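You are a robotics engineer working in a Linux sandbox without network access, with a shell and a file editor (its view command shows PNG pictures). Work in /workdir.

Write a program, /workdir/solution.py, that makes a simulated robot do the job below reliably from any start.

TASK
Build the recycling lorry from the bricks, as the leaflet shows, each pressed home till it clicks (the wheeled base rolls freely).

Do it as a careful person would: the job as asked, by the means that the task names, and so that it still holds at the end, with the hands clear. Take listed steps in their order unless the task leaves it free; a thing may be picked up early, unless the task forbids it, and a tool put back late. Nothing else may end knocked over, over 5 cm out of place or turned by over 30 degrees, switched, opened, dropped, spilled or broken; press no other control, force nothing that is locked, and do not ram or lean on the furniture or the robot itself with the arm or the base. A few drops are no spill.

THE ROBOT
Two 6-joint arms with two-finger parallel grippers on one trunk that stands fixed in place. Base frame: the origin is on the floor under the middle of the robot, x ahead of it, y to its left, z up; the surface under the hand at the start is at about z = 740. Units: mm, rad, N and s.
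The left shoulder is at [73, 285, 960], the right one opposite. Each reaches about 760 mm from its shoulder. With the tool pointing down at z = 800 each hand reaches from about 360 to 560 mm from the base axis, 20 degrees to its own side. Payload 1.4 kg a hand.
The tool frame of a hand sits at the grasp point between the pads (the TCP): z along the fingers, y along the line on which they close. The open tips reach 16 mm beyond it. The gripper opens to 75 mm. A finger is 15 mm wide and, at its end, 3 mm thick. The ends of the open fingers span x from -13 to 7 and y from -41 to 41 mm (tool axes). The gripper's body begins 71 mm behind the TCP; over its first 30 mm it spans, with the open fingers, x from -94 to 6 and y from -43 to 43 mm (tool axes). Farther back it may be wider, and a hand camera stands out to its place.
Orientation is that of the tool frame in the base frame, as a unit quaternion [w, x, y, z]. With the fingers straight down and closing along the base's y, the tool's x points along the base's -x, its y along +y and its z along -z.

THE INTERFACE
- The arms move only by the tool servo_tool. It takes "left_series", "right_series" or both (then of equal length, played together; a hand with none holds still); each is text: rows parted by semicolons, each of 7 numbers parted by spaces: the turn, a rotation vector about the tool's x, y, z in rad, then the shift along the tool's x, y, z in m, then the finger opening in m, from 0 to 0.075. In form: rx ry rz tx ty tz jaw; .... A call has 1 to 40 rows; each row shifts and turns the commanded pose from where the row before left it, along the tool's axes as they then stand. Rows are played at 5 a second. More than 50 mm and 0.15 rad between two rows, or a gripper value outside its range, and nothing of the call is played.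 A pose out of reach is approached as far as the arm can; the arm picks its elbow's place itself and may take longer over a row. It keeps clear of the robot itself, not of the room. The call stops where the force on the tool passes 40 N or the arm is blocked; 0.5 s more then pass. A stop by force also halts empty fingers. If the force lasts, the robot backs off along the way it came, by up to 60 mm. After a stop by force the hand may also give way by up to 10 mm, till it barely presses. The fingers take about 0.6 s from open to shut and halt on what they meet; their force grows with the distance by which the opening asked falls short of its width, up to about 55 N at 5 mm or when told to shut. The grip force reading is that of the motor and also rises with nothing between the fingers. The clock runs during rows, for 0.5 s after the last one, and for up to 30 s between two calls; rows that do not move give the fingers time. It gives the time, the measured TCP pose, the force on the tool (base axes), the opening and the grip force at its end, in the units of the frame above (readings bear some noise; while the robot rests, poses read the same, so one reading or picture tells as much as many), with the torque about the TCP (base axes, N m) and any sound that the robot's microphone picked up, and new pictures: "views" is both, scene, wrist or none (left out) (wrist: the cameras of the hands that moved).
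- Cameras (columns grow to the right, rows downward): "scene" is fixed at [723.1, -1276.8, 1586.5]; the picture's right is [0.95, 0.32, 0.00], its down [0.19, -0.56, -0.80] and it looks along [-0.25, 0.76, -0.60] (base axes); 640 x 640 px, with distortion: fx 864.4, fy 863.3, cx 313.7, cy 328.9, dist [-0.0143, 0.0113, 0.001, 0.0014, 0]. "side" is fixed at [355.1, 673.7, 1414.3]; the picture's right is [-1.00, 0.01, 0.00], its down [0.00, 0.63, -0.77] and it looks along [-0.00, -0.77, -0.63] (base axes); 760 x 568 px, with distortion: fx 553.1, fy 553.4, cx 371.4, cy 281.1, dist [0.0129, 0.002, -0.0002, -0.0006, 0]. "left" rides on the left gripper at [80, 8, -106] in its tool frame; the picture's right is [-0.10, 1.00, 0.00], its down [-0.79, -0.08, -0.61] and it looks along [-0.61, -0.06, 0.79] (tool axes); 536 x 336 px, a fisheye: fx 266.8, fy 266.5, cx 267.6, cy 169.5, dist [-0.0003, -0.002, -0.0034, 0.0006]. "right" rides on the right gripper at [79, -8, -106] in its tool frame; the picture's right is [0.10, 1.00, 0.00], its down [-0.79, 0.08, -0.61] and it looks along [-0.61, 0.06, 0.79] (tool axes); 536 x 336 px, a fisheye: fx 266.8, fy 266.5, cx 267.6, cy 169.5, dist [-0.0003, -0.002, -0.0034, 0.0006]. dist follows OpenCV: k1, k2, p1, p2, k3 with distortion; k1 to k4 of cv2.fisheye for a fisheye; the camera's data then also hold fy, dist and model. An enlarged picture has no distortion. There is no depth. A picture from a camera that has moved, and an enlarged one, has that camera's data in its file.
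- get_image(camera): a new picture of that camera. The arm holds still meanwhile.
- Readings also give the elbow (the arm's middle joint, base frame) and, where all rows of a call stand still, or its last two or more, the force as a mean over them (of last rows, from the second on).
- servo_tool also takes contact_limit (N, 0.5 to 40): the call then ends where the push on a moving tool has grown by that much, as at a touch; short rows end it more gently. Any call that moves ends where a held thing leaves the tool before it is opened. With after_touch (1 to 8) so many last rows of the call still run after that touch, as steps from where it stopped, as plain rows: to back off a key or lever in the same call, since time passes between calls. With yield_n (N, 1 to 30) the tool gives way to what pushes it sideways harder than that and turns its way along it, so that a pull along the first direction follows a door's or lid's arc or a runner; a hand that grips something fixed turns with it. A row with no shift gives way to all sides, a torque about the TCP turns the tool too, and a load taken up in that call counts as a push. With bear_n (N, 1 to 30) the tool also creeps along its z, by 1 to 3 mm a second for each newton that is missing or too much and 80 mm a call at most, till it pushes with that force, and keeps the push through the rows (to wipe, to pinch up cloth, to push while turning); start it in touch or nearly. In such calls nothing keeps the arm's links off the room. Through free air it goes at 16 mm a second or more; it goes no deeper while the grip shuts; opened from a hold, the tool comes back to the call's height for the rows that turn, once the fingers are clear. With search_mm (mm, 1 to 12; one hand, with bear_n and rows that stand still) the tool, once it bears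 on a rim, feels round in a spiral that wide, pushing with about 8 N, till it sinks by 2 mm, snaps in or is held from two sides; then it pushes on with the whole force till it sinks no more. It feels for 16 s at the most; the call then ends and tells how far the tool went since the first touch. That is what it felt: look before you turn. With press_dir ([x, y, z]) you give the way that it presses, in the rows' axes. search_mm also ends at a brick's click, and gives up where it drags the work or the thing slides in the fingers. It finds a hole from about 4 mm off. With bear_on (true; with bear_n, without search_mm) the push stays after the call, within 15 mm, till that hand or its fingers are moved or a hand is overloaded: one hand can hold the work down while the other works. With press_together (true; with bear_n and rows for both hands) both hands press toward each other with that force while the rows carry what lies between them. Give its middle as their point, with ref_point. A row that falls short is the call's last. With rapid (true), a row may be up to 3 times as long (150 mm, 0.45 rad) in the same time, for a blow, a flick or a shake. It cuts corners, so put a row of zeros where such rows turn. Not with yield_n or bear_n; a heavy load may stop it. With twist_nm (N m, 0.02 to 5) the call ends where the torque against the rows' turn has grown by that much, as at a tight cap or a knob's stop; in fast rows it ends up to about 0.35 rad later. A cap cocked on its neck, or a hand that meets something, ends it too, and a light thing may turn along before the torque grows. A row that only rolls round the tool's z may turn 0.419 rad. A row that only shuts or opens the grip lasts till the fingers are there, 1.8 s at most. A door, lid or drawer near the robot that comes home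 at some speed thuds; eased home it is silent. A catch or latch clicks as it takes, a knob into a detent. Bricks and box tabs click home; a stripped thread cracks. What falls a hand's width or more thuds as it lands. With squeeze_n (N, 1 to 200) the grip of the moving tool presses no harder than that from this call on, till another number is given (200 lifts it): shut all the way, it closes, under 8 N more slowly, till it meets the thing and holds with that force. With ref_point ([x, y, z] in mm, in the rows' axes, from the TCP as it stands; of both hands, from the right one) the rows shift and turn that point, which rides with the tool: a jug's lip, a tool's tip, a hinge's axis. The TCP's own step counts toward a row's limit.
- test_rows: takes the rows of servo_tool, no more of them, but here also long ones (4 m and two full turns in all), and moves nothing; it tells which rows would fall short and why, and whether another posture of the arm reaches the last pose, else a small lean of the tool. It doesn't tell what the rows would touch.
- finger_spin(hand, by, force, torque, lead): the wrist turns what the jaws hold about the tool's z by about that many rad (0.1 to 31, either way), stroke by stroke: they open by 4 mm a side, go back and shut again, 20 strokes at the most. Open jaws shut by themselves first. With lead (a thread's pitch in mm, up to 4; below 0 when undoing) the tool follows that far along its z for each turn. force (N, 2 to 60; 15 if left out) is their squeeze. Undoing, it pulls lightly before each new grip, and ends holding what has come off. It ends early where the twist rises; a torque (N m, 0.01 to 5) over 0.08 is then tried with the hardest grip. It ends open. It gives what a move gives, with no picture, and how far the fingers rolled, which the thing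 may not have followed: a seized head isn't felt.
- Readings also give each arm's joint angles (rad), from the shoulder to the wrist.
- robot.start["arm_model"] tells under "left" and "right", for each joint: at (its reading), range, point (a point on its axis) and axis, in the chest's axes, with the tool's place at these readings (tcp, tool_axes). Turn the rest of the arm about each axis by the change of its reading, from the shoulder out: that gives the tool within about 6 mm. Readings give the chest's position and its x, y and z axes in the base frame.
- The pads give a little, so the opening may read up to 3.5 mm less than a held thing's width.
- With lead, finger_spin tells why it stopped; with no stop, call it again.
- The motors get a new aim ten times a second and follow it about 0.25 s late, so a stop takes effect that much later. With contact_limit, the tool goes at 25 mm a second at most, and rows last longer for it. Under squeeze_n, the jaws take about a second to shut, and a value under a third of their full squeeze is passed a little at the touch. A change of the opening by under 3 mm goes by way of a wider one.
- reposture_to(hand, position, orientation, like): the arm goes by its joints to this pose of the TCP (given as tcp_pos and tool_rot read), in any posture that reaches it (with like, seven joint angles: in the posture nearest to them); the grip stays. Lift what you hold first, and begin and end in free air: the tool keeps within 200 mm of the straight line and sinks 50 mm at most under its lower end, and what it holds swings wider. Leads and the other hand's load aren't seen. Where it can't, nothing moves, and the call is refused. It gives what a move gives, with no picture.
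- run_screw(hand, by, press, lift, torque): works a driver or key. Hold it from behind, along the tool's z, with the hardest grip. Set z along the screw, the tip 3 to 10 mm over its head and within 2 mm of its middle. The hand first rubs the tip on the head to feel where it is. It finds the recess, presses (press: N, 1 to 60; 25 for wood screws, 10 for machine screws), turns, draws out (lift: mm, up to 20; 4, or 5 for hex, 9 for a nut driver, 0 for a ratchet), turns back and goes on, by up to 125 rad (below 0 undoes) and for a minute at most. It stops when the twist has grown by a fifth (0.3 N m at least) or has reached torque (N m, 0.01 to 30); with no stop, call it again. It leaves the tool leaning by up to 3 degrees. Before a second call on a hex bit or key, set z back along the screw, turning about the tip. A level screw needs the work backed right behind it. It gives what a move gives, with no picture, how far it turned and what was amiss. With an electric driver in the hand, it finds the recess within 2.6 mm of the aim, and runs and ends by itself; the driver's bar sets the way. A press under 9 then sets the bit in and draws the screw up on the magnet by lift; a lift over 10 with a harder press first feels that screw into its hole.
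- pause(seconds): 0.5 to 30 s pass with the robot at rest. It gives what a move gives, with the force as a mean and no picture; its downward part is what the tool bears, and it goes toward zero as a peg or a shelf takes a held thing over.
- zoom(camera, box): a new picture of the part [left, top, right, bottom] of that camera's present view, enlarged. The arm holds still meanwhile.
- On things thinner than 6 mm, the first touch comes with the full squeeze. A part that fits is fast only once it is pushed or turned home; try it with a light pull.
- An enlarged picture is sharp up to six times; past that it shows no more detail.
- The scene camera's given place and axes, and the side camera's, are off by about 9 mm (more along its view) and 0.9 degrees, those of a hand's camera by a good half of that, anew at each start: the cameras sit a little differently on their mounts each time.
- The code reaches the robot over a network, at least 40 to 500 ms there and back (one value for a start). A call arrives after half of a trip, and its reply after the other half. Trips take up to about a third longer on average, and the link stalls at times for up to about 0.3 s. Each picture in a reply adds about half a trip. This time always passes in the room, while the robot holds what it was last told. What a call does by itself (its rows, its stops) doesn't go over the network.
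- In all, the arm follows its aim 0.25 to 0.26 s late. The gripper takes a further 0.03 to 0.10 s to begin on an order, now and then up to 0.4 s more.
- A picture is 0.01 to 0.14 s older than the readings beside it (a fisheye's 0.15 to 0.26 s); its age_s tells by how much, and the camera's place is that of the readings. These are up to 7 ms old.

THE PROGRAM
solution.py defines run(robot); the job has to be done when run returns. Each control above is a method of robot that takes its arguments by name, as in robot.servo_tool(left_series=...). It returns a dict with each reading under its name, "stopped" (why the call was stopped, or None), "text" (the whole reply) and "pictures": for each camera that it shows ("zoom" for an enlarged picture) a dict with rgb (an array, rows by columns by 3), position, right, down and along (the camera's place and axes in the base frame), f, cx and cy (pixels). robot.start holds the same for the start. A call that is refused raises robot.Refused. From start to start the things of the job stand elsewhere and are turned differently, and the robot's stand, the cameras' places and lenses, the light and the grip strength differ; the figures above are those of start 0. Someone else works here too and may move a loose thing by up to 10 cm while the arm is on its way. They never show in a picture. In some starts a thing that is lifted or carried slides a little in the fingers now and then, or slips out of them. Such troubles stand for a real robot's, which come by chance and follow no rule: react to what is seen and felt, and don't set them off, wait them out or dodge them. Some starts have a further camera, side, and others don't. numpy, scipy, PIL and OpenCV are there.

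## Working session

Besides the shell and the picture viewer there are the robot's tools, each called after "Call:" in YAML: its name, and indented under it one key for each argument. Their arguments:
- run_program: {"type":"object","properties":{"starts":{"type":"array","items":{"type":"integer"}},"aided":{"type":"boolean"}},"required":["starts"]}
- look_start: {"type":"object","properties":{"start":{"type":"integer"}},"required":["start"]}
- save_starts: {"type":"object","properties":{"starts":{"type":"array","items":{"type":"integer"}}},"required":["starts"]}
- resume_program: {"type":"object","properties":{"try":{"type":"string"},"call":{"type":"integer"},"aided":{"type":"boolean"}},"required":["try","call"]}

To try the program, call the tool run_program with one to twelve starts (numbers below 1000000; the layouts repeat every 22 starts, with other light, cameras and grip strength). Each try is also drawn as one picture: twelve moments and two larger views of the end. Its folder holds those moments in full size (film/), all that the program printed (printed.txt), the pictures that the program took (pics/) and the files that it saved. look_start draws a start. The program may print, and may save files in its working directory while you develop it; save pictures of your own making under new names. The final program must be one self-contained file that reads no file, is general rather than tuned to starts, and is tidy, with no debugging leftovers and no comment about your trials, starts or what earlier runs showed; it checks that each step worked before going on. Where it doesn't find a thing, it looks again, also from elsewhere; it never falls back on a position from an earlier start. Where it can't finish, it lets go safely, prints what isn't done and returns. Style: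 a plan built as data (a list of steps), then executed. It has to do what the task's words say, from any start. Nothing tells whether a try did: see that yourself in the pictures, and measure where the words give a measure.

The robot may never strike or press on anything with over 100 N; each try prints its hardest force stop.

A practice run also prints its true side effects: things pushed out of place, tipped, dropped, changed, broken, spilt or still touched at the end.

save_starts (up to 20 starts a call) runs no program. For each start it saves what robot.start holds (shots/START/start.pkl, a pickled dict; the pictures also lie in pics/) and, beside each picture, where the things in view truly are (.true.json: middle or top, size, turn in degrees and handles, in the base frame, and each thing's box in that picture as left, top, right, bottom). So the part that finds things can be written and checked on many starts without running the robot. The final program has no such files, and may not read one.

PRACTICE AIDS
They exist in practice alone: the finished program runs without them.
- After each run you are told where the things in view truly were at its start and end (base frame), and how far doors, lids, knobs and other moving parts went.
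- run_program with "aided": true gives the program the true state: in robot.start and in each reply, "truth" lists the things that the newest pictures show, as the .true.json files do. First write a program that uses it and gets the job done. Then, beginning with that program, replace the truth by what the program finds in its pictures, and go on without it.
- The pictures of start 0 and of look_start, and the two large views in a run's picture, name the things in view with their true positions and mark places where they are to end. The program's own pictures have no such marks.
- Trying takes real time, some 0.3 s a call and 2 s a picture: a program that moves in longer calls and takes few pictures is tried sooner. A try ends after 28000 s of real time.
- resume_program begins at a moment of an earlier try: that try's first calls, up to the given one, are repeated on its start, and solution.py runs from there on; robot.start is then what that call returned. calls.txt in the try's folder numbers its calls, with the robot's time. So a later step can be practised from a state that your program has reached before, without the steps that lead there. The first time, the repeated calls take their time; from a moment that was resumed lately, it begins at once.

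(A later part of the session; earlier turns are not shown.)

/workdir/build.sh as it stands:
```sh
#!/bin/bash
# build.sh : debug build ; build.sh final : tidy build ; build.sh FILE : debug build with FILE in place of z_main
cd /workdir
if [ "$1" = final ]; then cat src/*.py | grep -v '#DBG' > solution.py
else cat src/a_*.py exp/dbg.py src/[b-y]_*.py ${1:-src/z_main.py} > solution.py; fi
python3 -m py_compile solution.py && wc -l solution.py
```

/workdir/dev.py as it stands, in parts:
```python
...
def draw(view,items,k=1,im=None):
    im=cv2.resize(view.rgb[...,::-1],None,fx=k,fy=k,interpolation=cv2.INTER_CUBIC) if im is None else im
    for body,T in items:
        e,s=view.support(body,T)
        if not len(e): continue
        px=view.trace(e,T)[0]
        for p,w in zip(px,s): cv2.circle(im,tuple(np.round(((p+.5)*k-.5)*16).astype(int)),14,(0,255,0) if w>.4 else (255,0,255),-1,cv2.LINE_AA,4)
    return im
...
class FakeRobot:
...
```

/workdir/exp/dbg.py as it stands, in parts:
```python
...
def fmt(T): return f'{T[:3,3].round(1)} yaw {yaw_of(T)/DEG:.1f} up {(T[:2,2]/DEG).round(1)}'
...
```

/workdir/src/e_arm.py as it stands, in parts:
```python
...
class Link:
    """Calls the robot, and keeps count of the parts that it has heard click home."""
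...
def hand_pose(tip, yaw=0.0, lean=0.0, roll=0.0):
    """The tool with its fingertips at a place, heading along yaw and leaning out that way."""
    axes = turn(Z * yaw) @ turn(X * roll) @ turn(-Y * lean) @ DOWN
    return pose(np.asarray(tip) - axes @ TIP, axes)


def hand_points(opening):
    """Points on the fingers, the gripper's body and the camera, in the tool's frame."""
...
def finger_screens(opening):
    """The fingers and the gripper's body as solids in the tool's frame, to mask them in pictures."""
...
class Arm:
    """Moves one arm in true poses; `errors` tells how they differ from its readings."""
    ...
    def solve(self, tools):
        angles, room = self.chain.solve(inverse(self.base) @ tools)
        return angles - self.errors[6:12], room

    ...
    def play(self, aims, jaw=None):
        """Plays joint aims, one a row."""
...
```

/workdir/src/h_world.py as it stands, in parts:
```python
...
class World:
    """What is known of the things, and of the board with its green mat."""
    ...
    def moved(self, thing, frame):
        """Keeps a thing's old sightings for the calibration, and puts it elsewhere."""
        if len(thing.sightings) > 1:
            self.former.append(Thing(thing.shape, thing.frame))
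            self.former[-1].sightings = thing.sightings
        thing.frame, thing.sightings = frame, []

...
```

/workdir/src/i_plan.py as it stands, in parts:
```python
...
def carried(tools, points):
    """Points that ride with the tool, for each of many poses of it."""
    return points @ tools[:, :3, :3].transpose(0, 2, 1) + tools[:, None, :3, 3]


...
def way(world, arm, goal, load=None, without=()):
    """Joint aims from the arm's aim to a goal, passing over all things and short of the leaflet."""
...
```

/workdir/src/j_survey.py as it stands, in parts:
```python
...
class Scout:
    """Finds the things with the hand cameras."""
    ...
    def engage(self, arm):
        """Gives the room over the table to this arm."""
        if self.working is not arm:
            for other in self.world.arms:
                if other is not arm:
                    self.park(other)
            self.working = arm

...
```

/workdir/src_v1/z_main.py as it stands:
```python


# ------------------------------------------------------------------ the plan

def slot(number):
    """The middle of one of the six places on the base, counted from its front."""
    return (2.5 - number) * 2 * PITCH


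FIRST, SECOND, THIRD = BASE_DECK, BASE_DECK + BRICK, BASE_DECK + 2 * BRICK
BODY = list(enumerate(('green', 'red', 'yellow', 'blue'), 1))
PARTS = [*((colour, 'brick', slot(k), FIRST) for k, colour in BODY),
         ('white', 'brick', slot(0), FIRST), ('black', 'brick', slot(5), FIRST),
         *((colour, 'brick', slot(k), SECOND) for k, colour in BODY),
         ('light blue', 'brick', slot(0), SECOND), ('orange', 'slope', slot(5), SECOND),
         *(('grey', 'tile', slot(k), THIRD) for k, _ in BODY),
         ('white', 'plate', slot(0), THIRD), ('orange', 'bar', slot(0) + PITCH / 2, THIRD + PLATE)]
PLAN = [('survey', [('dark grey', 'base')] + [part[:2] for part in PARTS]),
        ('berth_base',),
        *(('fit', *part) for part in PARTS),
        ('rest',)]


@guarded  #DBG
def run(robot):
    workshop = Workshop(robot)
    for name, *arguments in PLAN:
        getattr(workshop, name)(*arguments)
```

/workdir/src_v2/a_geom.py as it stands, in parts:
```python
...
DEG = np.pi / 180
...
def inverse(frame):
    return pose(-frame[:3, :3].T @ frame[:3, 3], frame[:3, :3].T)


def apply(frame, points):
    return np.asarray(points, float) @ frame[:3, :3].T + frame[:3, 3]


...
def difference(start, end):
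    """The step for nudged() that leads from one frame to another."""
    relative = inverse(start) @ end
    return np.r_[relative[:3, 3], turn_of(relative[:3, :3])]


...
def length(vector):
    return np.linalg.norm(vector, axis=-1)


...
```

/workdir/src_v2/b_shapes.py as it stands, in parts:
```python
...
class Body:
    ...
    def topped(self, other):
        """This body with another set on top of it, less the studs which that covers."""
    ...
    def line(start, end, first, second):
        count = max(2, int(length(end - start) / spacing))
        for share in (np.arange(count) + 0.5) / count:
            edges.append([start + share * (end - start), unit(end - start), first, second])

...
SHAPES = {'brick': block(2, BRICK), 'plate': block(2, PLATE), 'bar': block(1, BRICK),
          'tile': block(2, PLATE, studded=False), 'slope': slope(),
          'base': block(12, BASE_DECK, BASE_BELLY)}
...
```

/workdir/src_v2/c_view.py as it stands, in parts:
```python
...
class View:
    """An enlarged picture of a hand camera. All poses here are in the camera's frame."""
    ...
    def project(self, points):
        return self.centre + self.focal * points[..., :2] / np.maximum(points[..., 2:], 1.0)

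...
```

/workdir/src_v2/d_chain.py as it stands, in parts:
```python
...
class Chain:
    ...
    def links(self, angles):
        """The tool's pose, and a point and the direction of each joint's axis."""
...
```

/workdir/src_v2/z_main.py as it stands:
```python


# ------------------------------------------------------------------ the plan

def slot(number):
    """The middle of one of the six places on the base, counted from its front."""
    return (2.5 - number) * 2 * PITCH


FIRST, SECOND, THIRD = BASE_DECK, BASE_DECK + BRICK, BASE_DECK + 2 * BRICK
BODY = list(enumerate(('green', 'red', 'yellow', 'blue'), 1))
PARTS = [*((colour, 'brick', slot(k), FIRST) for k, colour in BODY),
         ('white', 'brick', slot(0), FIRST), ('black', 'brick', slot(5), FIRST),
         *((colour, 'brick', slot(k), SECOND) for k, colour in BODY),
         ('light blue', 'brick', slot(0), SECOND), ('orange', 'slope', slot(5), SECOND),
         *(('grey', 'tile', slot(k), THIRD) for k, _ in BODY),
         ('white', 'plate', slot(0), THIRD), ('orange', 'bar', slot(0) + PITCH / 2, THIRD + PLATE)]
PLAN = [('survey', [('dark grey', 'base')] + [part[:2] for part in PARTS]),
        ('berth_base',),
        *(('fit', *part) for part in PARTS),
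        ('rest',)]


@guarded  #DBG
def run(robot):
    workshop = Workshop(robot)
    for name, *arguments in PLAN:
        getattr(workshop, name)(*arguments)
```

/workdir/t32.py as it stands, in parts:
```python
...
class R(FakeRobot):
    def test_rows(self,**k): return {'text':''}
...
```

View /workdir/v/a.png

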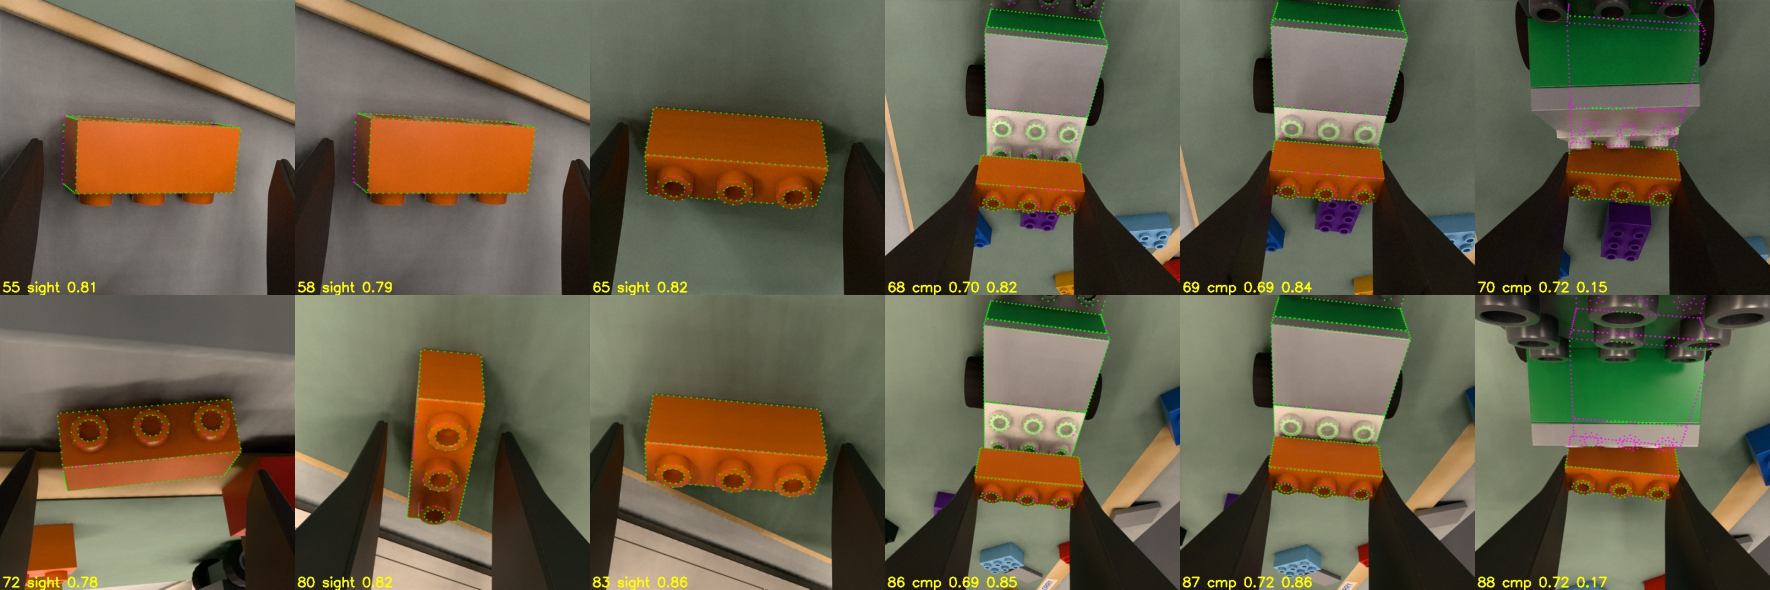

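```bash
cd /workdir
cat > t34.py <<'EOF'
from dev import *
def loadcmp(f):
    d=pickle.load(open(f,'rb')); v=View(dict(rgb=cv2.imdecode(d['jpg'],1),f=d['f'],cx=d['c'][0],cy=d['c'][1]))
    v.screens.append((finger_screens(d['opening']).moved(inverse(d['eye'])),1.5))
    body=SHAPES['base']
    for sh,seat in [l[:2] for l in d['load']]: body=body.topped(SHAPES[sh].moved(seat))
    return d,v,body
if __name__=='__main__':
    ims=[]
    for f in ('023_start9/cmp/073','023_start16/cmp/085','023_start21/cmp/070','023_start0/cmp/060'):
        f=sorted(glob.glob('runs/'+f[:-1]+'*.pkl'))[0]
        d,v,body=loadcmp(f); im=cv2.resize(v.rgb[...,::-1],None,fx=2,fy=2); im=(255*(im/255.)**.55).astype(np.uint8)
        for end in (-1,1):
          for ax,col in ((80,(0,255,0)),):
            for y in (-37,37,-25,25):
                a=np.linspace(0,2*np.pi,40); p=np.c_[end*ax+15*np.cos(a),np.full(40,y),15+15*np.sin(a)]
                for q in v.project(apply(d['lorry'],p)): cv2.circle(im,tuple((q*2).astype(int)),1,col,-1)
        c=v.project(apply(d['lorry'],[np.sign(d['seat'][0,3])*80,0,15]))*2; c=c.astype(int)
        ims.append(cv2.getRectSubPix(im,(560,420),(float(c[0]),float(c[1]))))
    cv2.imwrite('v/a.png',np.vstack([np.hstack(ims[:2]),np.hstack(ims[2:])]))
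EOF
python3 t34.py; grep -n "out of reach" runs/023_start4/calls.txt | head -3 | cut -c1-300; head -3 runs/023_start4/calls.txt | cut -c1-300
```

```text
1 2.4 s servo_tool
2 4.4 s servo_tool
3 4.6 s zoom
```

View /workdir/v/a.png

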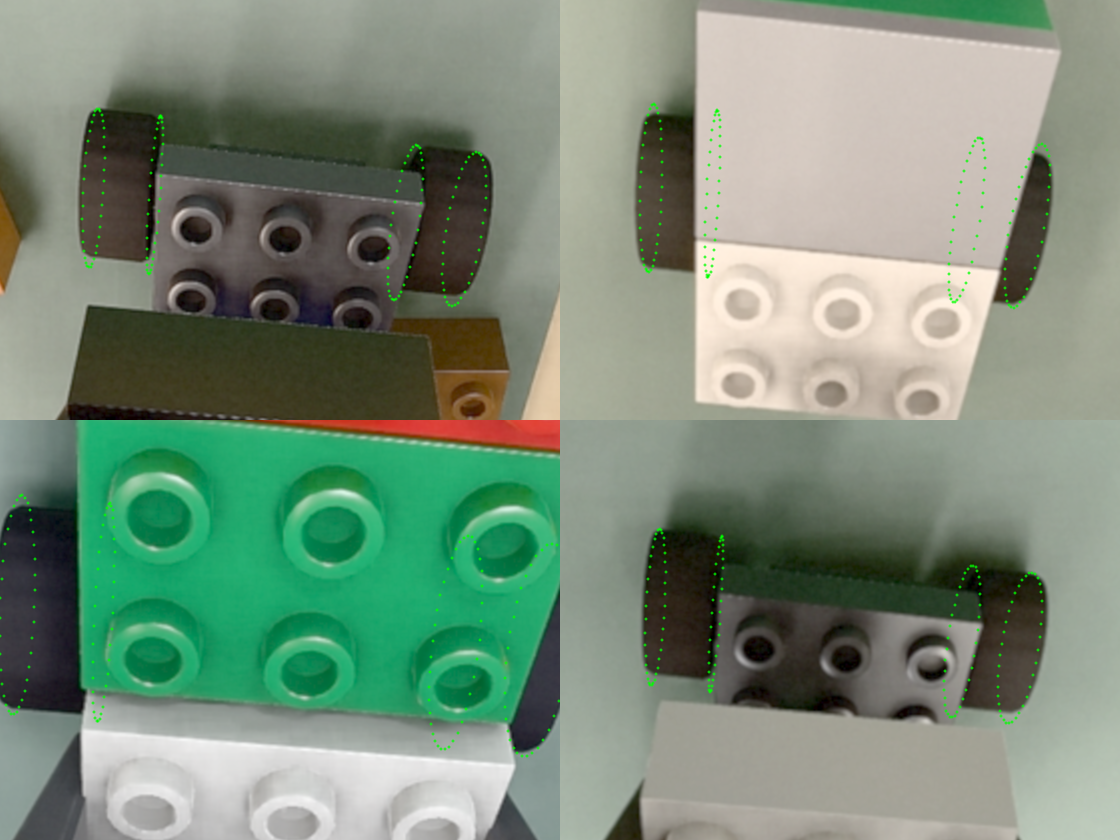

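```bash
cd /workdir && cat > t35.py <<'EOF'
from t34 import *
ims=[]
for f in ('023_start16/cmp/086','023_start16/cmp/087','023_start4/cmp/069'):
    d,v,body=loadcmp('runs/'+f+'.pkl'); im=draw(v,[(SHAPES[d['shape']],d['seen'])],3)
    c=v.project(apply(d['seen'],[0,0,8]))*3
    ims.append(cv2.getRectSubPix(im,(740,520),(float(c[0]),float(c[1]))))
    print(np.linalg.norm(d['seen'][:3,3]), d['f'])
cv2.imwrite('v/a.png',np.hstack(ims[1:]))
EOF
python3 t35.py; for s in 0 21 4 7 16 9; do awk '/=====/{k=$3 $4} /peck/{print k, $0}' runs/023_start$s/log.txt | sed 's/\[ */[/g; s/  */ /g' ; done > pecks.txt; python3 - <<'EOF'
import re,collections,numpy as np
D=collections.defaultdict(list)
for l in open('/workdir/pecks.txt'):
    k=l.split()[0]; m=re.search(r'peck \[(.*?)\]',l); v=[float(x) for x in m.group(1).split()]
    k='tile' if 'tile' in k else k if k in('whiteplate','orangebar','orangeslope','blackbrick') else 'brick'
    D[k].append(v)
for k,v in D.items():
    v=np.array(v); print(k,len(v),'x,y sd',(1.48*np.median(abs(v[:,:2]-np.median(v[:,:2],0)),0)).round(2),'med',np.median(v,0).round(2),'z pct',np.percentile(v[:,2],[5,25,50,75,95]).round(1))
EOF
```

```text
142.04173379316813 511.1
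141.5413625744198 537.6
148.67831467257 572.0
brick 133 x,y sd [0.86 0.87] med [-0.24  0.22  4.44] z pct [3.3 4.1 4.4 4.9 6.1]
blackbrick 8 x,y sd [2.29 2.56] med [-2.13  1.94  6.62] z pct [-3.6  3.7  6.6  9.3 10. ]
orangeslope 10 x,y sd [0.78 0.79] med [-0.9   0.    4.52] z pct [3.4 4.1 4.5 4.6 4.8]
tile 33 x,y sd [1.35 1.05] med [-0.01 -0.01  4.27] z pct [3.4 3.9 4.3 4.8 5.8]
whiteplate 2 x,y sd [0.1  0.01] med [-0.11  0.02  3.2 ] z pct [3.  3.1 3.2 3.3 3.4]
orangebar 2 x,y sd [0.31 0.21] med [-1.85  0.23  3.5 ] z pct [3.1 3.3 3.5 3.7 3.9]
```

View /workdir/v/a.png

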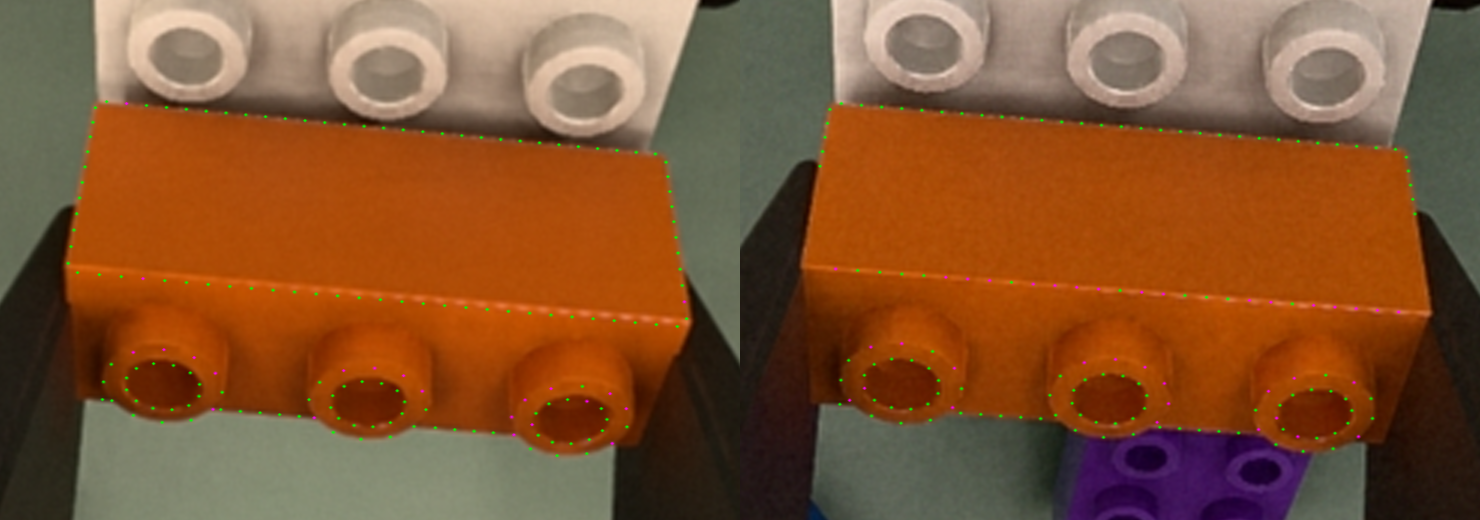

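```bash
cd /workdir && awk '/TROUBLE the right arm stopped: out/{c++} c>=1' runs/023_start0/log.txt | sed 's/  */ /g' | awk '/unreached/{u++; next} {if(u)print "  unreached x" u; u=0; print}' | cut -c1-200 | head -30; tail -5 runs/023_start0/log.txt | cut -c1-200; grep -h "thing orange bar\|thing grey\|thing white plate" runs/023_start0/log.txt | cut -c1-100; cat start0/pics/000_scene.json | head -c 300; python3 - <<'EOF'
import pickle,numpy as np
st=pickle.load(open('/workdir/shots/0/start.pkl','rb')); m=st['arm_model']['right']; print(np.round(m['range'],2).tolist())
EOF
```

```text
[156] TROUBLE the right arm stopped: out of reach
[156] direct inf
  unreached x15
[156] direct inf
  unreached x15
[156] direct inf
  unreached x15
[156] direct inf
  unreached x15
[156] direct inf
  unreached x15
[156] direct inf
  unreached x15
[156] direct inf
  unreached x15
[156] direct inf
  unreached x15
[156] direct inf
  unreached x15
[156] direct inf
  unreached x15
[156] direct inf
  unreached x15
[156] end cpu 143 wall 2195
[156]   unreached right 11.5 [ 208.1 -340.9  763.7] yaw 99.5 up [31.5 11.7]
[156]   unreached left 11.8 [ 207.3 -320.   763.3] yaw 62.1 up [ 25.  -40.6]
[156]   unreached right 13.9 [ 218.3 -330.5  770. ] yaw -176.5 up [23.3  9.1]
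[156]   unreached right 18.8 [ 207.8 -320.3  762.3] yaw -101.9 up [ 31.  -23.5]
[156] end cpu 143 wall 2195
[0] thing white plate 4 610 [211.2 -32.2 745.5] yaw 26.6 up [-11.1   0. ]
[0] thing orange bar 2 222 [ 424.  -568.   749.1] yaw 20.3 up [0. 0.]
[0] thing grey tile 3 207 [ 395.3 -491.   749.1] yaw -3.5 up [0. 0.]
[0] thing grey tile 3 203 [ 367.5 -663.8  748.9] yaw 31.9 up [0. 0.]
[0] thing grey tile 2 152 [ 208.8 -568.   748.5] yaw 18.4 up [-12.2   0.2]
[0] thing grey tile 2 135 [ 216.6 -329.8  744.6] yaw 3.9 up [-17.7   0.8]
{"position": [723.1, -1276.8, 1586.5], "right": [0.9484, 0.3171, 0.0], "down": [0.1887, -0.5646, -0.8035], "along": [-0.2548, 0.762, -0.5953], "f": 864.4, "cx": 313.7, "cy": 328.9, "fy": 863.3, "dist": [-0.0143, 0.0113, 0.001, 0.0014, 0], "model": "radial", "age_s": 0.044}[[-2.58, 3.02], [-1.54, 2.06], [0.0, 0.0], [0.03, 3.05], [-1.54, 1.54], [0.03, 3.11], [-2.06, 2.06]]
```

View /workdir/runs/023_start0/film.png

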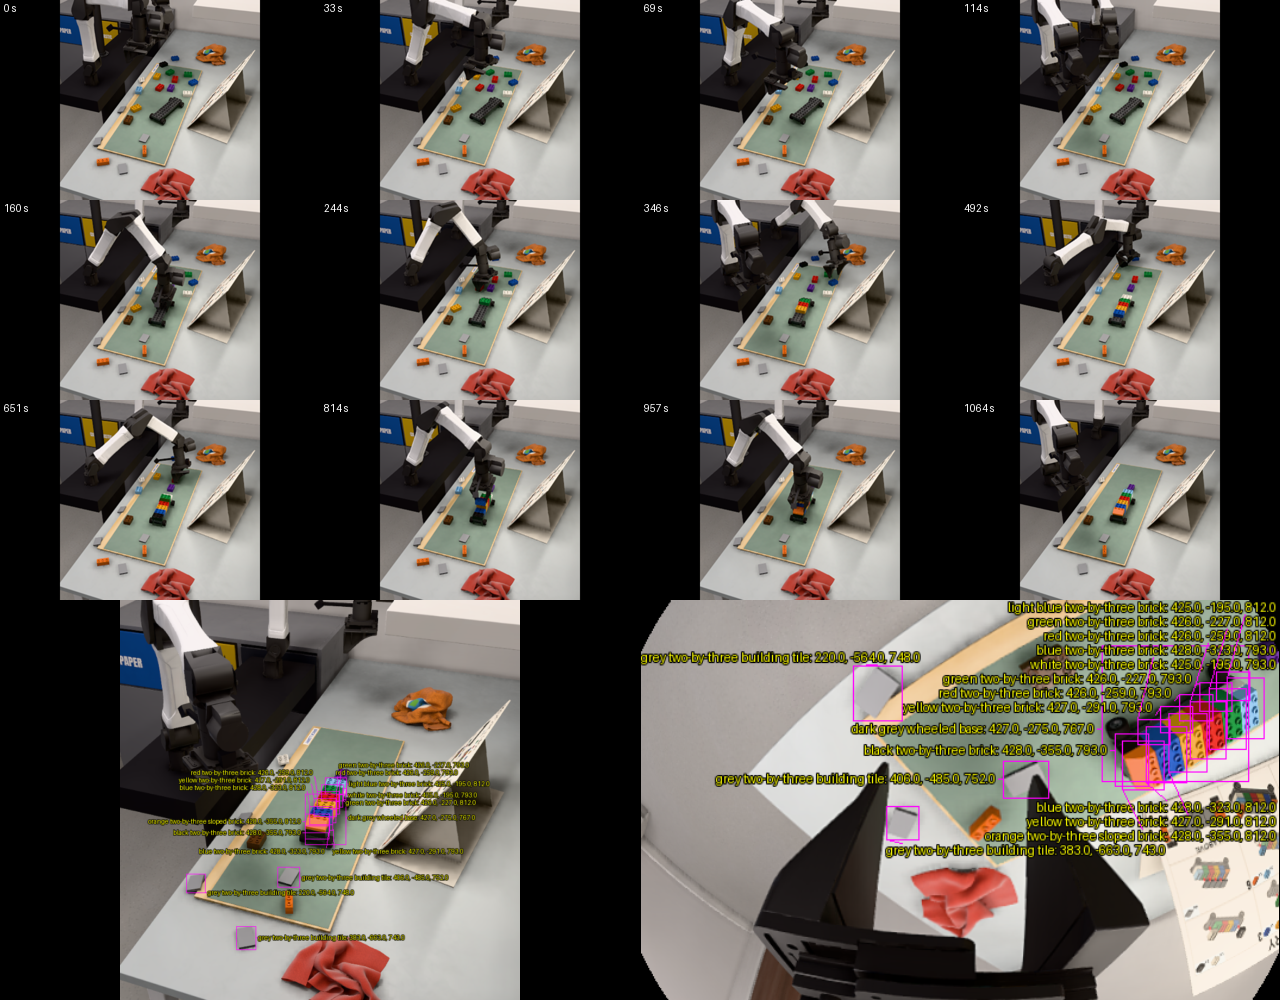

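```bash
cd /workdir && cat > exp/e20.py <<'EOF'
@guarded
def run(robot):
    seed=int(re.findall(r'\d+',os.getcwd())[-1]); rng=np.random.default_rng(seed)
    link=Link(robot); arms=[Arm(link,'left'),Arm(link,'right')]; w=World(arms); sc=Scout(w)
    arm=arms[seed%2]; sc.engage(arm)
    arm.play(way(w,arm,hand_pose([330,arm.sign*200,880])))
    out=[]; t=time.time()
    while len(out)<500 and time.time()-t<200:
        tool=hand_pose([rng.uniform(180,290),arm.sign*rng.uniform(-150,620),rng.choice([742,750,760,800])],rng.uniform(-np.pi,np.pi),rng.uniform(-35,45)*DEG,rng.uniform(-25,25)*DEG)
        q,room=arm.solve(tool)
        if room<0.0: continue
        arm.jaw=rng.choice([35.,64.])
        step=difference(arm.command,arm.chain.links(q)[0])
        text=robot.test_rows(**{arm.side+'_series':' '.join(f'{v:.5f}' for v in (*step[3:],*step[:3]/1e3,arm.jaw/1e3))})['text']
        out.append((arm.side,tool,q,room,arm.jaw,text))
    pickle.dump((robot.start['chest position'],out),open('body.pkl','wb'))
EOF
./build.sh exp/e20.py
```

```text
2028 solution.py
```

Call:
run_program:
  starts: [0,1,3]

```text
start 0: the program ran to its end; ended at 27 s after 502 calls; force stops 0; side effects: none; picture: runs/024_start0/film.png
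truly, at the start (base frame, mm): dark grey wheeled base middle [448.0, -276.0, 767.0], turned -108.0 degrees; blue two-by-three brick middle [333.0, 296.0, 752.0], turned 35.0 degrees; yellow two-by-three brick middle [294.0, -305.0, 761.0], turned -124.0 degrees; red two-by-three brick middle [349.0, -89.0, 761.0], turned 79.0 degrees; green two-by-three brick middle [356.0, 92.0, 761.0], turned -116.0 degrees; black two-by-three brick middle [289.0, 175.0, 761.0], turned 54.0 degrees; white two-by-three brick middle [508.0, -99.0, 761.0], turned 15.0 degrees; blue two-by-three brick middle [513.0, 25.0, 761.0], turned 54.0 degrees; yellow two-by-three brick middle [297.0, 21.0, 761.0], turned -91.0 degrees; red two-by-three brick middle [406.0, 23.0, 761.0], turned 96.0 degrees; green two-by-three brick middle [465.0, 102.0, 761.0], turned -166.0 degrees; orange two-by-three sloped brick middle [293.0, -656.0, 752.0], turned 120.0 degrees; light blue two-by-three brick middle [250.0, -151.0, 760.0], turned -80.0 degrees; grey two-by-three building tile middle [383.0, -663.0, 743.0], turned -58.0 degrees; grey two-by-three building tile middle [406.0, -485.0, 752.0], turned 87.0 degrees; grey two-by-three building tile middle [220.0, -564.0, 748.0], turned 108.0 degrees
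truly, at the end (base frame, mm): dark grey wheeled base middle [448.0, -276.0, 767.0], turned -108.0 degrees; blue two-by-three brick middle [333.0, 296.0, 752.0], turned 35.0 degrees; yellow two-by-three brick middle [294.0, -305.0, 761.0], turned -124.0 degrees; red two-by-three brick middle [349.0, -89.0, 761.0], turned 79.0 degrees; green two-by-three brick middle [356.0, 92.0, 761.0], turned -116.0 degrees; black two-by-three brick middle [289.0, 175.0, 761.0], turned 54.0 degrees; white two-by-three brick middle [508.0, -99.0, 761.0], turned 15.0 degrees; blue two-by-three brick middle [513.0, 25.0, 761.0], turned 54.0 degrees; yellow two-by-three brick middle [297.0, 21.0, 761.0], turned -91.0 degrees; red two-by-three brick middle [406.0, 23.0, 761.0], turned 96.0 degrees; green two-by-three brick middle [465.0, 102.0, 761.0], turned -166.0 degrees; orange two-by-three sloped brick middle [293.0, -656.0, 752.0], turned 120.0 degrees; light blue two-by-three brick middle [250.0, -151.0, 760.0], turned -80.0 degrees; grey two-by-three building tile middle [383.0, -663.0, 743.0], turned -58.0 degrees; grey two-by-three building tile middle [406.0, -485.0, 752.0], turned 87.0 degrees; grey two-by-three building tile middle [220.0, -564.0, 748.0], turned 108.0 degrees

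start 1: the program ran to its end; ended at 28 s after 502 calls; force stops 0; side effects: none; picture: runs/024_start1/film.png
truly, at the start (base frame, mm): dark grey wheeled base middle [389.0, -266.0, 763.0], turned -100.0 degrees; blue two-by-three brick middle [590.0, 25.0, 761.0], turned 77.0 degrees; yellow two-by-three brick middle [631.0, -379.0, 761.0], turned -52.0 degrees; red two-by-three brick middle [598.0, -479.0, 761.0], turned -99.0 degrees; green two-by-three brick middle [615.0, 136.0, 761.0], turned 8.0 degrees; black two-by-three brick middle [495.0, 253.0, 752.0], turned 101.0 degrees; white two-by-three brick middle [671.0, -41.0, 761.0], turned -126.0 degrees; blue two-by-three brick middle [377.0, 263.0, 752.0], turned -157.0 degrees; yellow two-by-three brick middle [492.0, 95.0, 761.0], turned -12.0 degrees; red two-by-three brick middle [544.0, -154.0, 761.0], turned 137.0 degrees; green two-by-three brick middle [375.0, -80.0, 758.0], turned -20.0 degrees; orange two-by-three sloped brick middle [465.0, -613.0, 757.0], turned 24.0 degrees; light blue two-by-three brick middle [522.0, 170.0, 761.0], turned -144.0 degrees; grey two-by-three building tile middle [404.0, -585.0, 752.0], turned 2.0 degrees; grey two-by-three building tile middle [603.0, -609.0, 749.0], turned -38.0 degrees; grey two-by-three building tile middle [449.0, -535.0, 752.0], turned 4.0 degrees
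truly, at the end (base frame, mm): dark grey wheeled base middle [389.0, -266.0, 763.0], turned -100.0 degrees; blue two-by-three brick middle [590.0, 25.0, 761.0], turned 77.0 degrees; yellow two-by-three brick middle [631.0, -379.0, 761.0], turned -52.0 degrees; red two-by-three brick middle [598.0, -479.0, 761.0], turned -99.0 degrees; green two-by-three brick middle [615.0, 136.0, 761.0], turned 8.0 degrees; black two-by-three brick middle [495.0, 253.0, 752.0], turned 101.0 degrees; white two-by-three brick middle [671.0, -41.0, 761.0], turned -126.0 degrees; blue two-by-three brick middle [377.0, 263.0, 752.0], turned -157.0 degrees; yellow two-by-three brick middle [492.0, 95.0, 761.0], turned -12.0 degrees; red two-by-three brick middle [544.0, -154.0, 761.0], turned 137.0 degrees; green two-by-three brick middle [375.0, -80.0, 758.0], turned -20.0 degrees; orange two-by-three sloped brick middle [465.0, -613.0, 757.0], turned 24.0 degrees; light blue two-by-three brick middle [522.0, 170.0, 761.0], turned -144.0 degrees; grey two-by-three building tile middle [404.0, -585.0, 752.0], turned 2.0 degrees; grey two-by-three building tile middle [603.0, -609.0, 749.0], turned -38.0 degrees; grey two-by-three building tile middle [449.0, -535.0, 752.0], turned 4.0 degrees

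start 3: the program ran to its end; ended at 36 s after 502 calls; force stops 0; side effects: none; picture: runs/024_start3/film.png
truly, at the start (base frame, mm): dark grey wheeled base middle [545.0, -173.0, 767.0], turned 1.0 degrees; blue two-by-three brick middle [406.0, 72.0, 760.0], turned 112.0 degrees; yellow two-by-three brick middle [590.0, -570.0, 761.0], turned 104.0 degrees; red two-by-three brick middle [511.0, -36.0, 761.0], turned 83.0 degrees; green two-by-three brick middle [581.0, 56.0, 761.0], turned -168.0 degrees; black two-by-three brick middle [642.0, 117.0, 761.0], turned 100.0 degrees; white two-by-three brick middle [663.0, -4.0, 761.0], turned 3.0 degrees; blue two-by-three brick middle [546.0, 252.0, 752.0], turned -56.0 degrees; yellow two-by-three brick middle [392.0, 223.0, 752.0], turned 174.0 degrees; red two-by-three brick middle [499.0, 98.0, 761.0], turned 162.0 degrees; green two-by-three brick middle [439.0, -261.0, 761.0], turned -22.0 degrees; orange two-by-three sloped brick middle [554.0, -429.0, 761.0], turned 48.0 degrees; light blue two-by-three brick middle [404.0, -146.0, 760.0], turned -119.0 degrees; grey two-by-three building tile middle [486.0, -533.0, 752.0], turned -134.0 degrees; grey two-by-three building tile middle [641.0, -440.0, 752.0], turned -5.0 degrees; grey two-by-three building tile middle [628.0, -365.0, 752.0], turned -111.0 degrees
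truly, at the end (base frame, mm): dark grey wheeled base middle [545.0, -173.0, 767.0], turned 1.0 degrees; blue two-by-three brick middle [406.0, 72.0, 760.0], turned 112.0 degrees; yellow two-by-three brick middle [590.0, -570.0, 761.0], turned 104.0 degrees; red two-by-three brick middle [511.0, -36.0, 761.0], turned 83.0 degrees; green two-by-three brick middle [581.0, 56.0, 761.0], turned -168.0 degrees; black two-by-three brick middle [642.0, 117.0, 761.0], turned 100.0 degrees; white two-by-three brick middle [663.0, -4.0, 761.0], turned 3.0 degrees; blue two-by-three brick middle [546.0, 252.0, 752.0], turned -56.0 degrees; yellow two-by-three brick middle [392.0, 223.0, 752.0], turned 174.0 degrees; red two-by-three brick middle [499.0, 98.0, 761.0], turned 162.0 degrees; green two-by-three brick middle [439.0, -261.0, 761.0], turned -22.0 degrees; orange two-by-three sloped brick middle [554.0, -429.0, 761.0], turned 48.0 degrees; light blue two-by-three brick middle [404.0, -146.0, 760.0], turned -119.0 degrees; grey two-by-three building tile middle [486.0, -533.0, 752.0], turned -134.0 degrees; grey two-by-three building tile middle [641.0, -440.0, 752.0], turned -5.0 degrees; grey two-by-three building tile middle [628.0, -365.0, 752.0], turned -111.0 degrees
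```

```bash
cd /workdir && ./build.sh >/dev/null; cat > t36.py <<'EOF'
from dev import *
import collections
D=[]
for s in (0,1,3):
    chest,out=pickle.load(open(f'runs/024_start{s}/body.pkl','rb')); print(chest)
    D+=out
C=collections.Counter(re.sub(r'-?[\d.]+','#',d[5])[:230] for d in D)
if __name__=='__main__':
  for k,v in C.most_common(8): print(v,k)
EOF
python3 t36.py
```

```text
[0.1, -0.2, 960.1]
[-0.0, -0.1, 960.0]
[-0.1, -0.1, 960.0]
881 every row is in reach
233 right hand would fall short: row # (row #: the arm would meet the robot's body; short by # mm and # rad; no clear posture reaches the last pose from here; it does with the tool turned by [#, #, #] rad about the base axes)
155 right hand would fall short: row # (row #: the arm would meet the robot's body; short by # mm and # rad; no clear posture reaches the last pose from here)
103 left hand would fall short: row # (row #: the arm would meet the robot's body; short by # mm and # rad; no clear posture reaches the last pose from here; it does with the tool turned by [#, #, #] rad about the base axes)
75 left hand would fall short: row # (row #: the arm would meet the robot's body; short by # mm and # rad; no clear posture reaches the last pose from here)
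23 right hand would fall short: row # (row #: the arm would meet the robot's body; short by # mm and # rad; another posture of the arm reaches the last pose)
12 left hand would fall short: row # (row #: the arm would meet the robot's body; short by # mm and # rad; another posture of the arm reaches the last pose)
7 right hand would fall short: row # (row #: joint # at its end (# is at the shoulder); short by # mm and # rad; no clear posture reaches the last pose from here)
```

```bash
cd /workdir && cat > t37.py <<'EOF'
from t36 import *
st=pickle.load(open('shots/0/start.pkl','rb')); L=Link(FakeRobot(st)); arms={s:Arm(L,s) for s in('left','right')}
T=np.array([d[1] for d in D]); ok=np.array(['every row' in d[5] for d in D]); body=np.array(['body' in d[5] for d in D]); jaw=np.array([d[4] for d in D]); side=np.array([d[0]=='left' for d in D])
short=np.array([float(re.search(r'short by ([\d.]+)',d[5]).group(1)) if 'short by' in d[5] else 0 for d in D])
P=np.array([apply(t,hand_points(j)) for t,j in zip(T,jaw)])
if __name__=='__main__':
  print('joint end rooms',[round(d[3],3) for d in D if 'at its end' in d[5]])
  # free space swept by accepted poses: top view of min x per y and z band
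  im=np.full((620,1500,3),255,np.uint8)
  for k,(z0,z1) in enumerate(((735,775),(775,815),(815,860),(860,930))):
    for m,c in ((body,(160,160,255)),(ok,(0,120,0))):
        p=P[m].reshape(-1,3); p=p[(p[:,2]>z0)&(p[:,2]<z1)]
        for x,y,z in p: cv2.circle(im,(int(375*k+x),int(310-y*.42)),1,c,-1)
    for x in (100,150,200): cv2.line(im,(375*k+x,0),(375*k+x,620),(0,0,0),1)
    for y in (-600,-300,0,300,600): cv2.line(im,(375*k,int(310-y*.42)),(375*k+20,int(310-y*.42)),(0,0,0),1)
    cv2.putText(im,f'{z0}-{z1}',(375*k+230,20),0,.6,(0,0,0),1)
  cv2.imwrite('v/a.png',im)
EOF
python3 t37.py | tail -1
```

```text
joint end rooms [np.float64(0.026), np.float64(0.2), np.float64(0.009), np.float64(0.062), np.float64(0.104), np.float64(0.185), np.float64(0.326), np.float64(0.053), np.float64(0.274), np.float64(0.254), np.float64(0.168), np.float64(0.154), np.float64(0.296), np.float64(0.384), np.float64(0.175), np.float64(0.043), np.float64(0.091), np.float64(0.051)]
```

View /workdir/v/a.png

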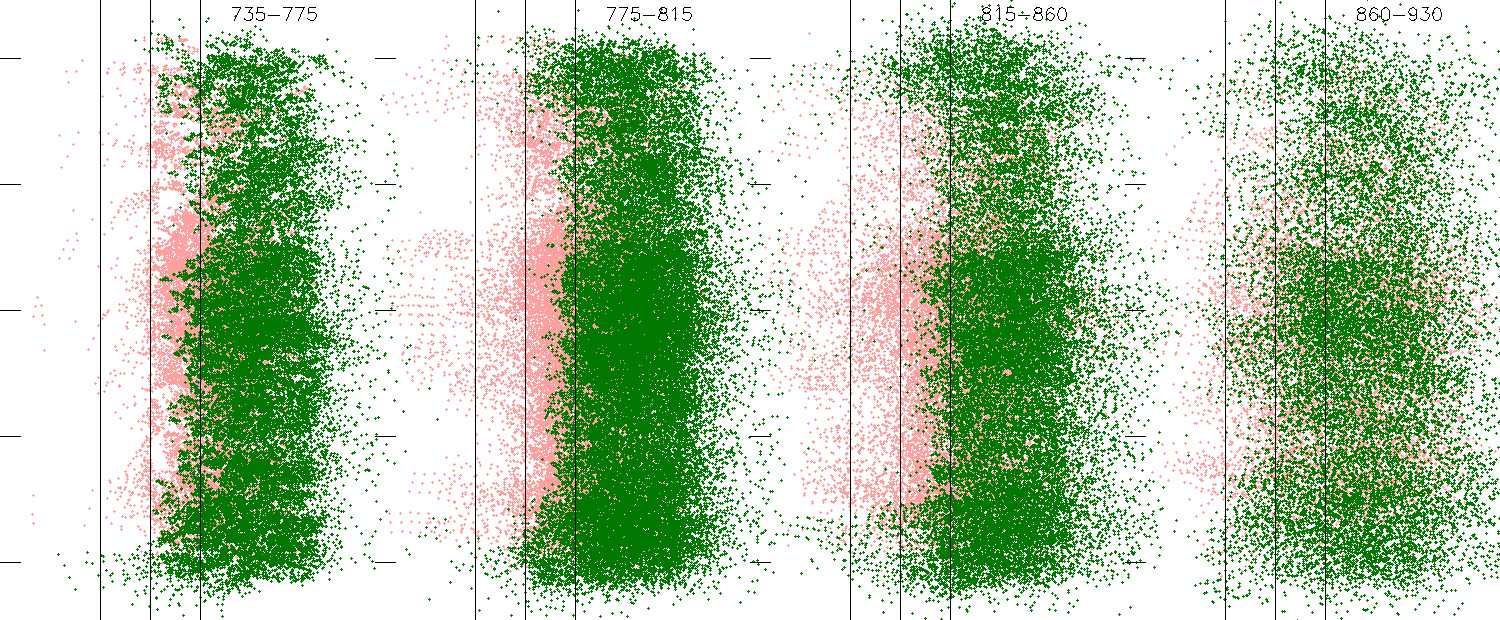

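```bash
cd /workdir && cat > t38.py <<'EOF'
from t37 import *
from scipy.optimize import minimize
m=ok|body; T_=T[m]; y=np.where(ok[m],1,-1)
def clear(p,T_):
    b,c=p[:2]; S=p[2:].reshape(-1,4)
    pts=carried(T_,np.r_[S[:,:3],S[:,:3]*[1,-1,1]])
    over=np.stack([pts[...,0]-150,abs(pts[...,1])-b,pts[...,2]-c],-1)
    return length(np.maximum(over,0))+np.minimum(over.max(-1),0)-np.tile(S[:,3],2)
def loss(p,s):
    g=clear(p,T_); g=-s*np.log(np.exp(-g/s).sum(1))
    return np.log1p(np.log1p(np.exp(np.clip(-y*g/s,-50,50)))).sum()
best=None
for S in ([[0,30,0,20],[-50,0,-70,60],[-40,0,-160,60],[80,0,-110,40]],[[0,0,-20,40],[-45,20,-80,60],[-44,0,-170,50],[85,0,-120,30],[-44,0,-240,50]]):
    p=np.r_[460,820,np.ravel(S)].astype(float)
    for s in (8,4,2): p=minimize(loss,p,args=(s,),method='L-BFGS-B',options=dict(maxiter=150,eps=.05)).x
    g=clear(p,T_).min(1); print(p[:2],p[2:].reshape(-1,4).round(),'err',((g>0)!=(y>0)).mean())
    for t in (0,4,8,15): print(t,'fail above',((g>t)&(y<0)).sum(),'ok below',((g<-t)&(y>0)).sum())
    bad=np.flatnonzero(m)[(g>8)&(y<0)]
    for k in bad[:8]: print('  ',D[k][0],fmt(T[k]),short[k])
EOF
time python3 t38.py | tail -42
```

```text
[0.1, -0.2, 960.1]
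[-0.0, -0.1, 960.0]
[-0.1, -0.1, 960.0]
[449.38 851.05] [[ -18.   30.  -53.   49.]
 [ -93.   51.  -53.   20.]
 [ -39.   -0. -169.   -5.]
 [  77.   -0. -135.   37.]] err 0.03441295546558704
0 fail above 28 ok below 23
4 fail above 12 ok below 7
8 fail above 8 ok below 3
15 fail above 4 ok below 0
   left [174.35 522.64 754.4 ] yaw -5.7 up [ 16.06 -26.34] 132.0
   left [173.8  608.44 756.27] yaw -6.7 up [15.93 11.08] 193.0
   right [ 247.01 -610.39  773.29] yaw 159.8 up [ 16.06 -35.89] 115.0
   right [ 267.87 -580.77  757.22] yaw 147.3 up [ 21.58 -20.4 ] 98.0
   right [ 193.84 -183.61  813.29] yaw 139.3 up [-25.84  -4.84] 3.0
   right [ 183.59 -547.52  775.39] yaw 27.7 up [-12.64 -23.16] 104.0
   right [ 180.07 -527.21  765.35] yaw 34.2 up [10.39 -3.67] 138.0
   right [ 193.79 -234.53  814.63] yaw -178.0 up [-2.21 22.4 ] 31.0
[444.  842.6] [[ -65.    2.  -77.   -3.]
 [ -39.   -0.  -67.   83.]
 [ -51.   -0. -201. -127.]
 [  77.   -0. -130.   41.]
 [ -36.   -0. -263.    9.]] err 0.053306342780026994
0 fail above 47 ok below 32
4 fail above 24 ok below 16
8 fail above 18 ok below 8
15 fail above 6 ok below 4
   left [174.35 522.64 754.4 ] yaw -5.7 up [ 16.06 -26.34] 132.0
   left [190.69 -17.59 812.55] yaw -136.8 up [-24.83 -12.76] 16.0
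   left [201.35 -41.31 813.89] yaw -119.1 up [-20.71  -7.29] 8.0
   left [173.8  608.44 756.27] yaw -6.7 up [15.93 11.08] 193.0
   left [270.76 333.05 815.47] yaw -50.0 up [ 8.  -2.2] 7.0
   left [273.44 349.69 813.89] yaw 49.2 up [ 5.24 20.33] 3.0
   right [ 247.01 -610.39  773.29] yaw 159.8 up [ 16.06 -35.89] 115.0
   right [ 200.81 -388.87  815.76] yaw -134.0 up [-3.18 17.79] 6.0
real	0m14.565s
user	0m21.486s
sys	0m1.192s
```

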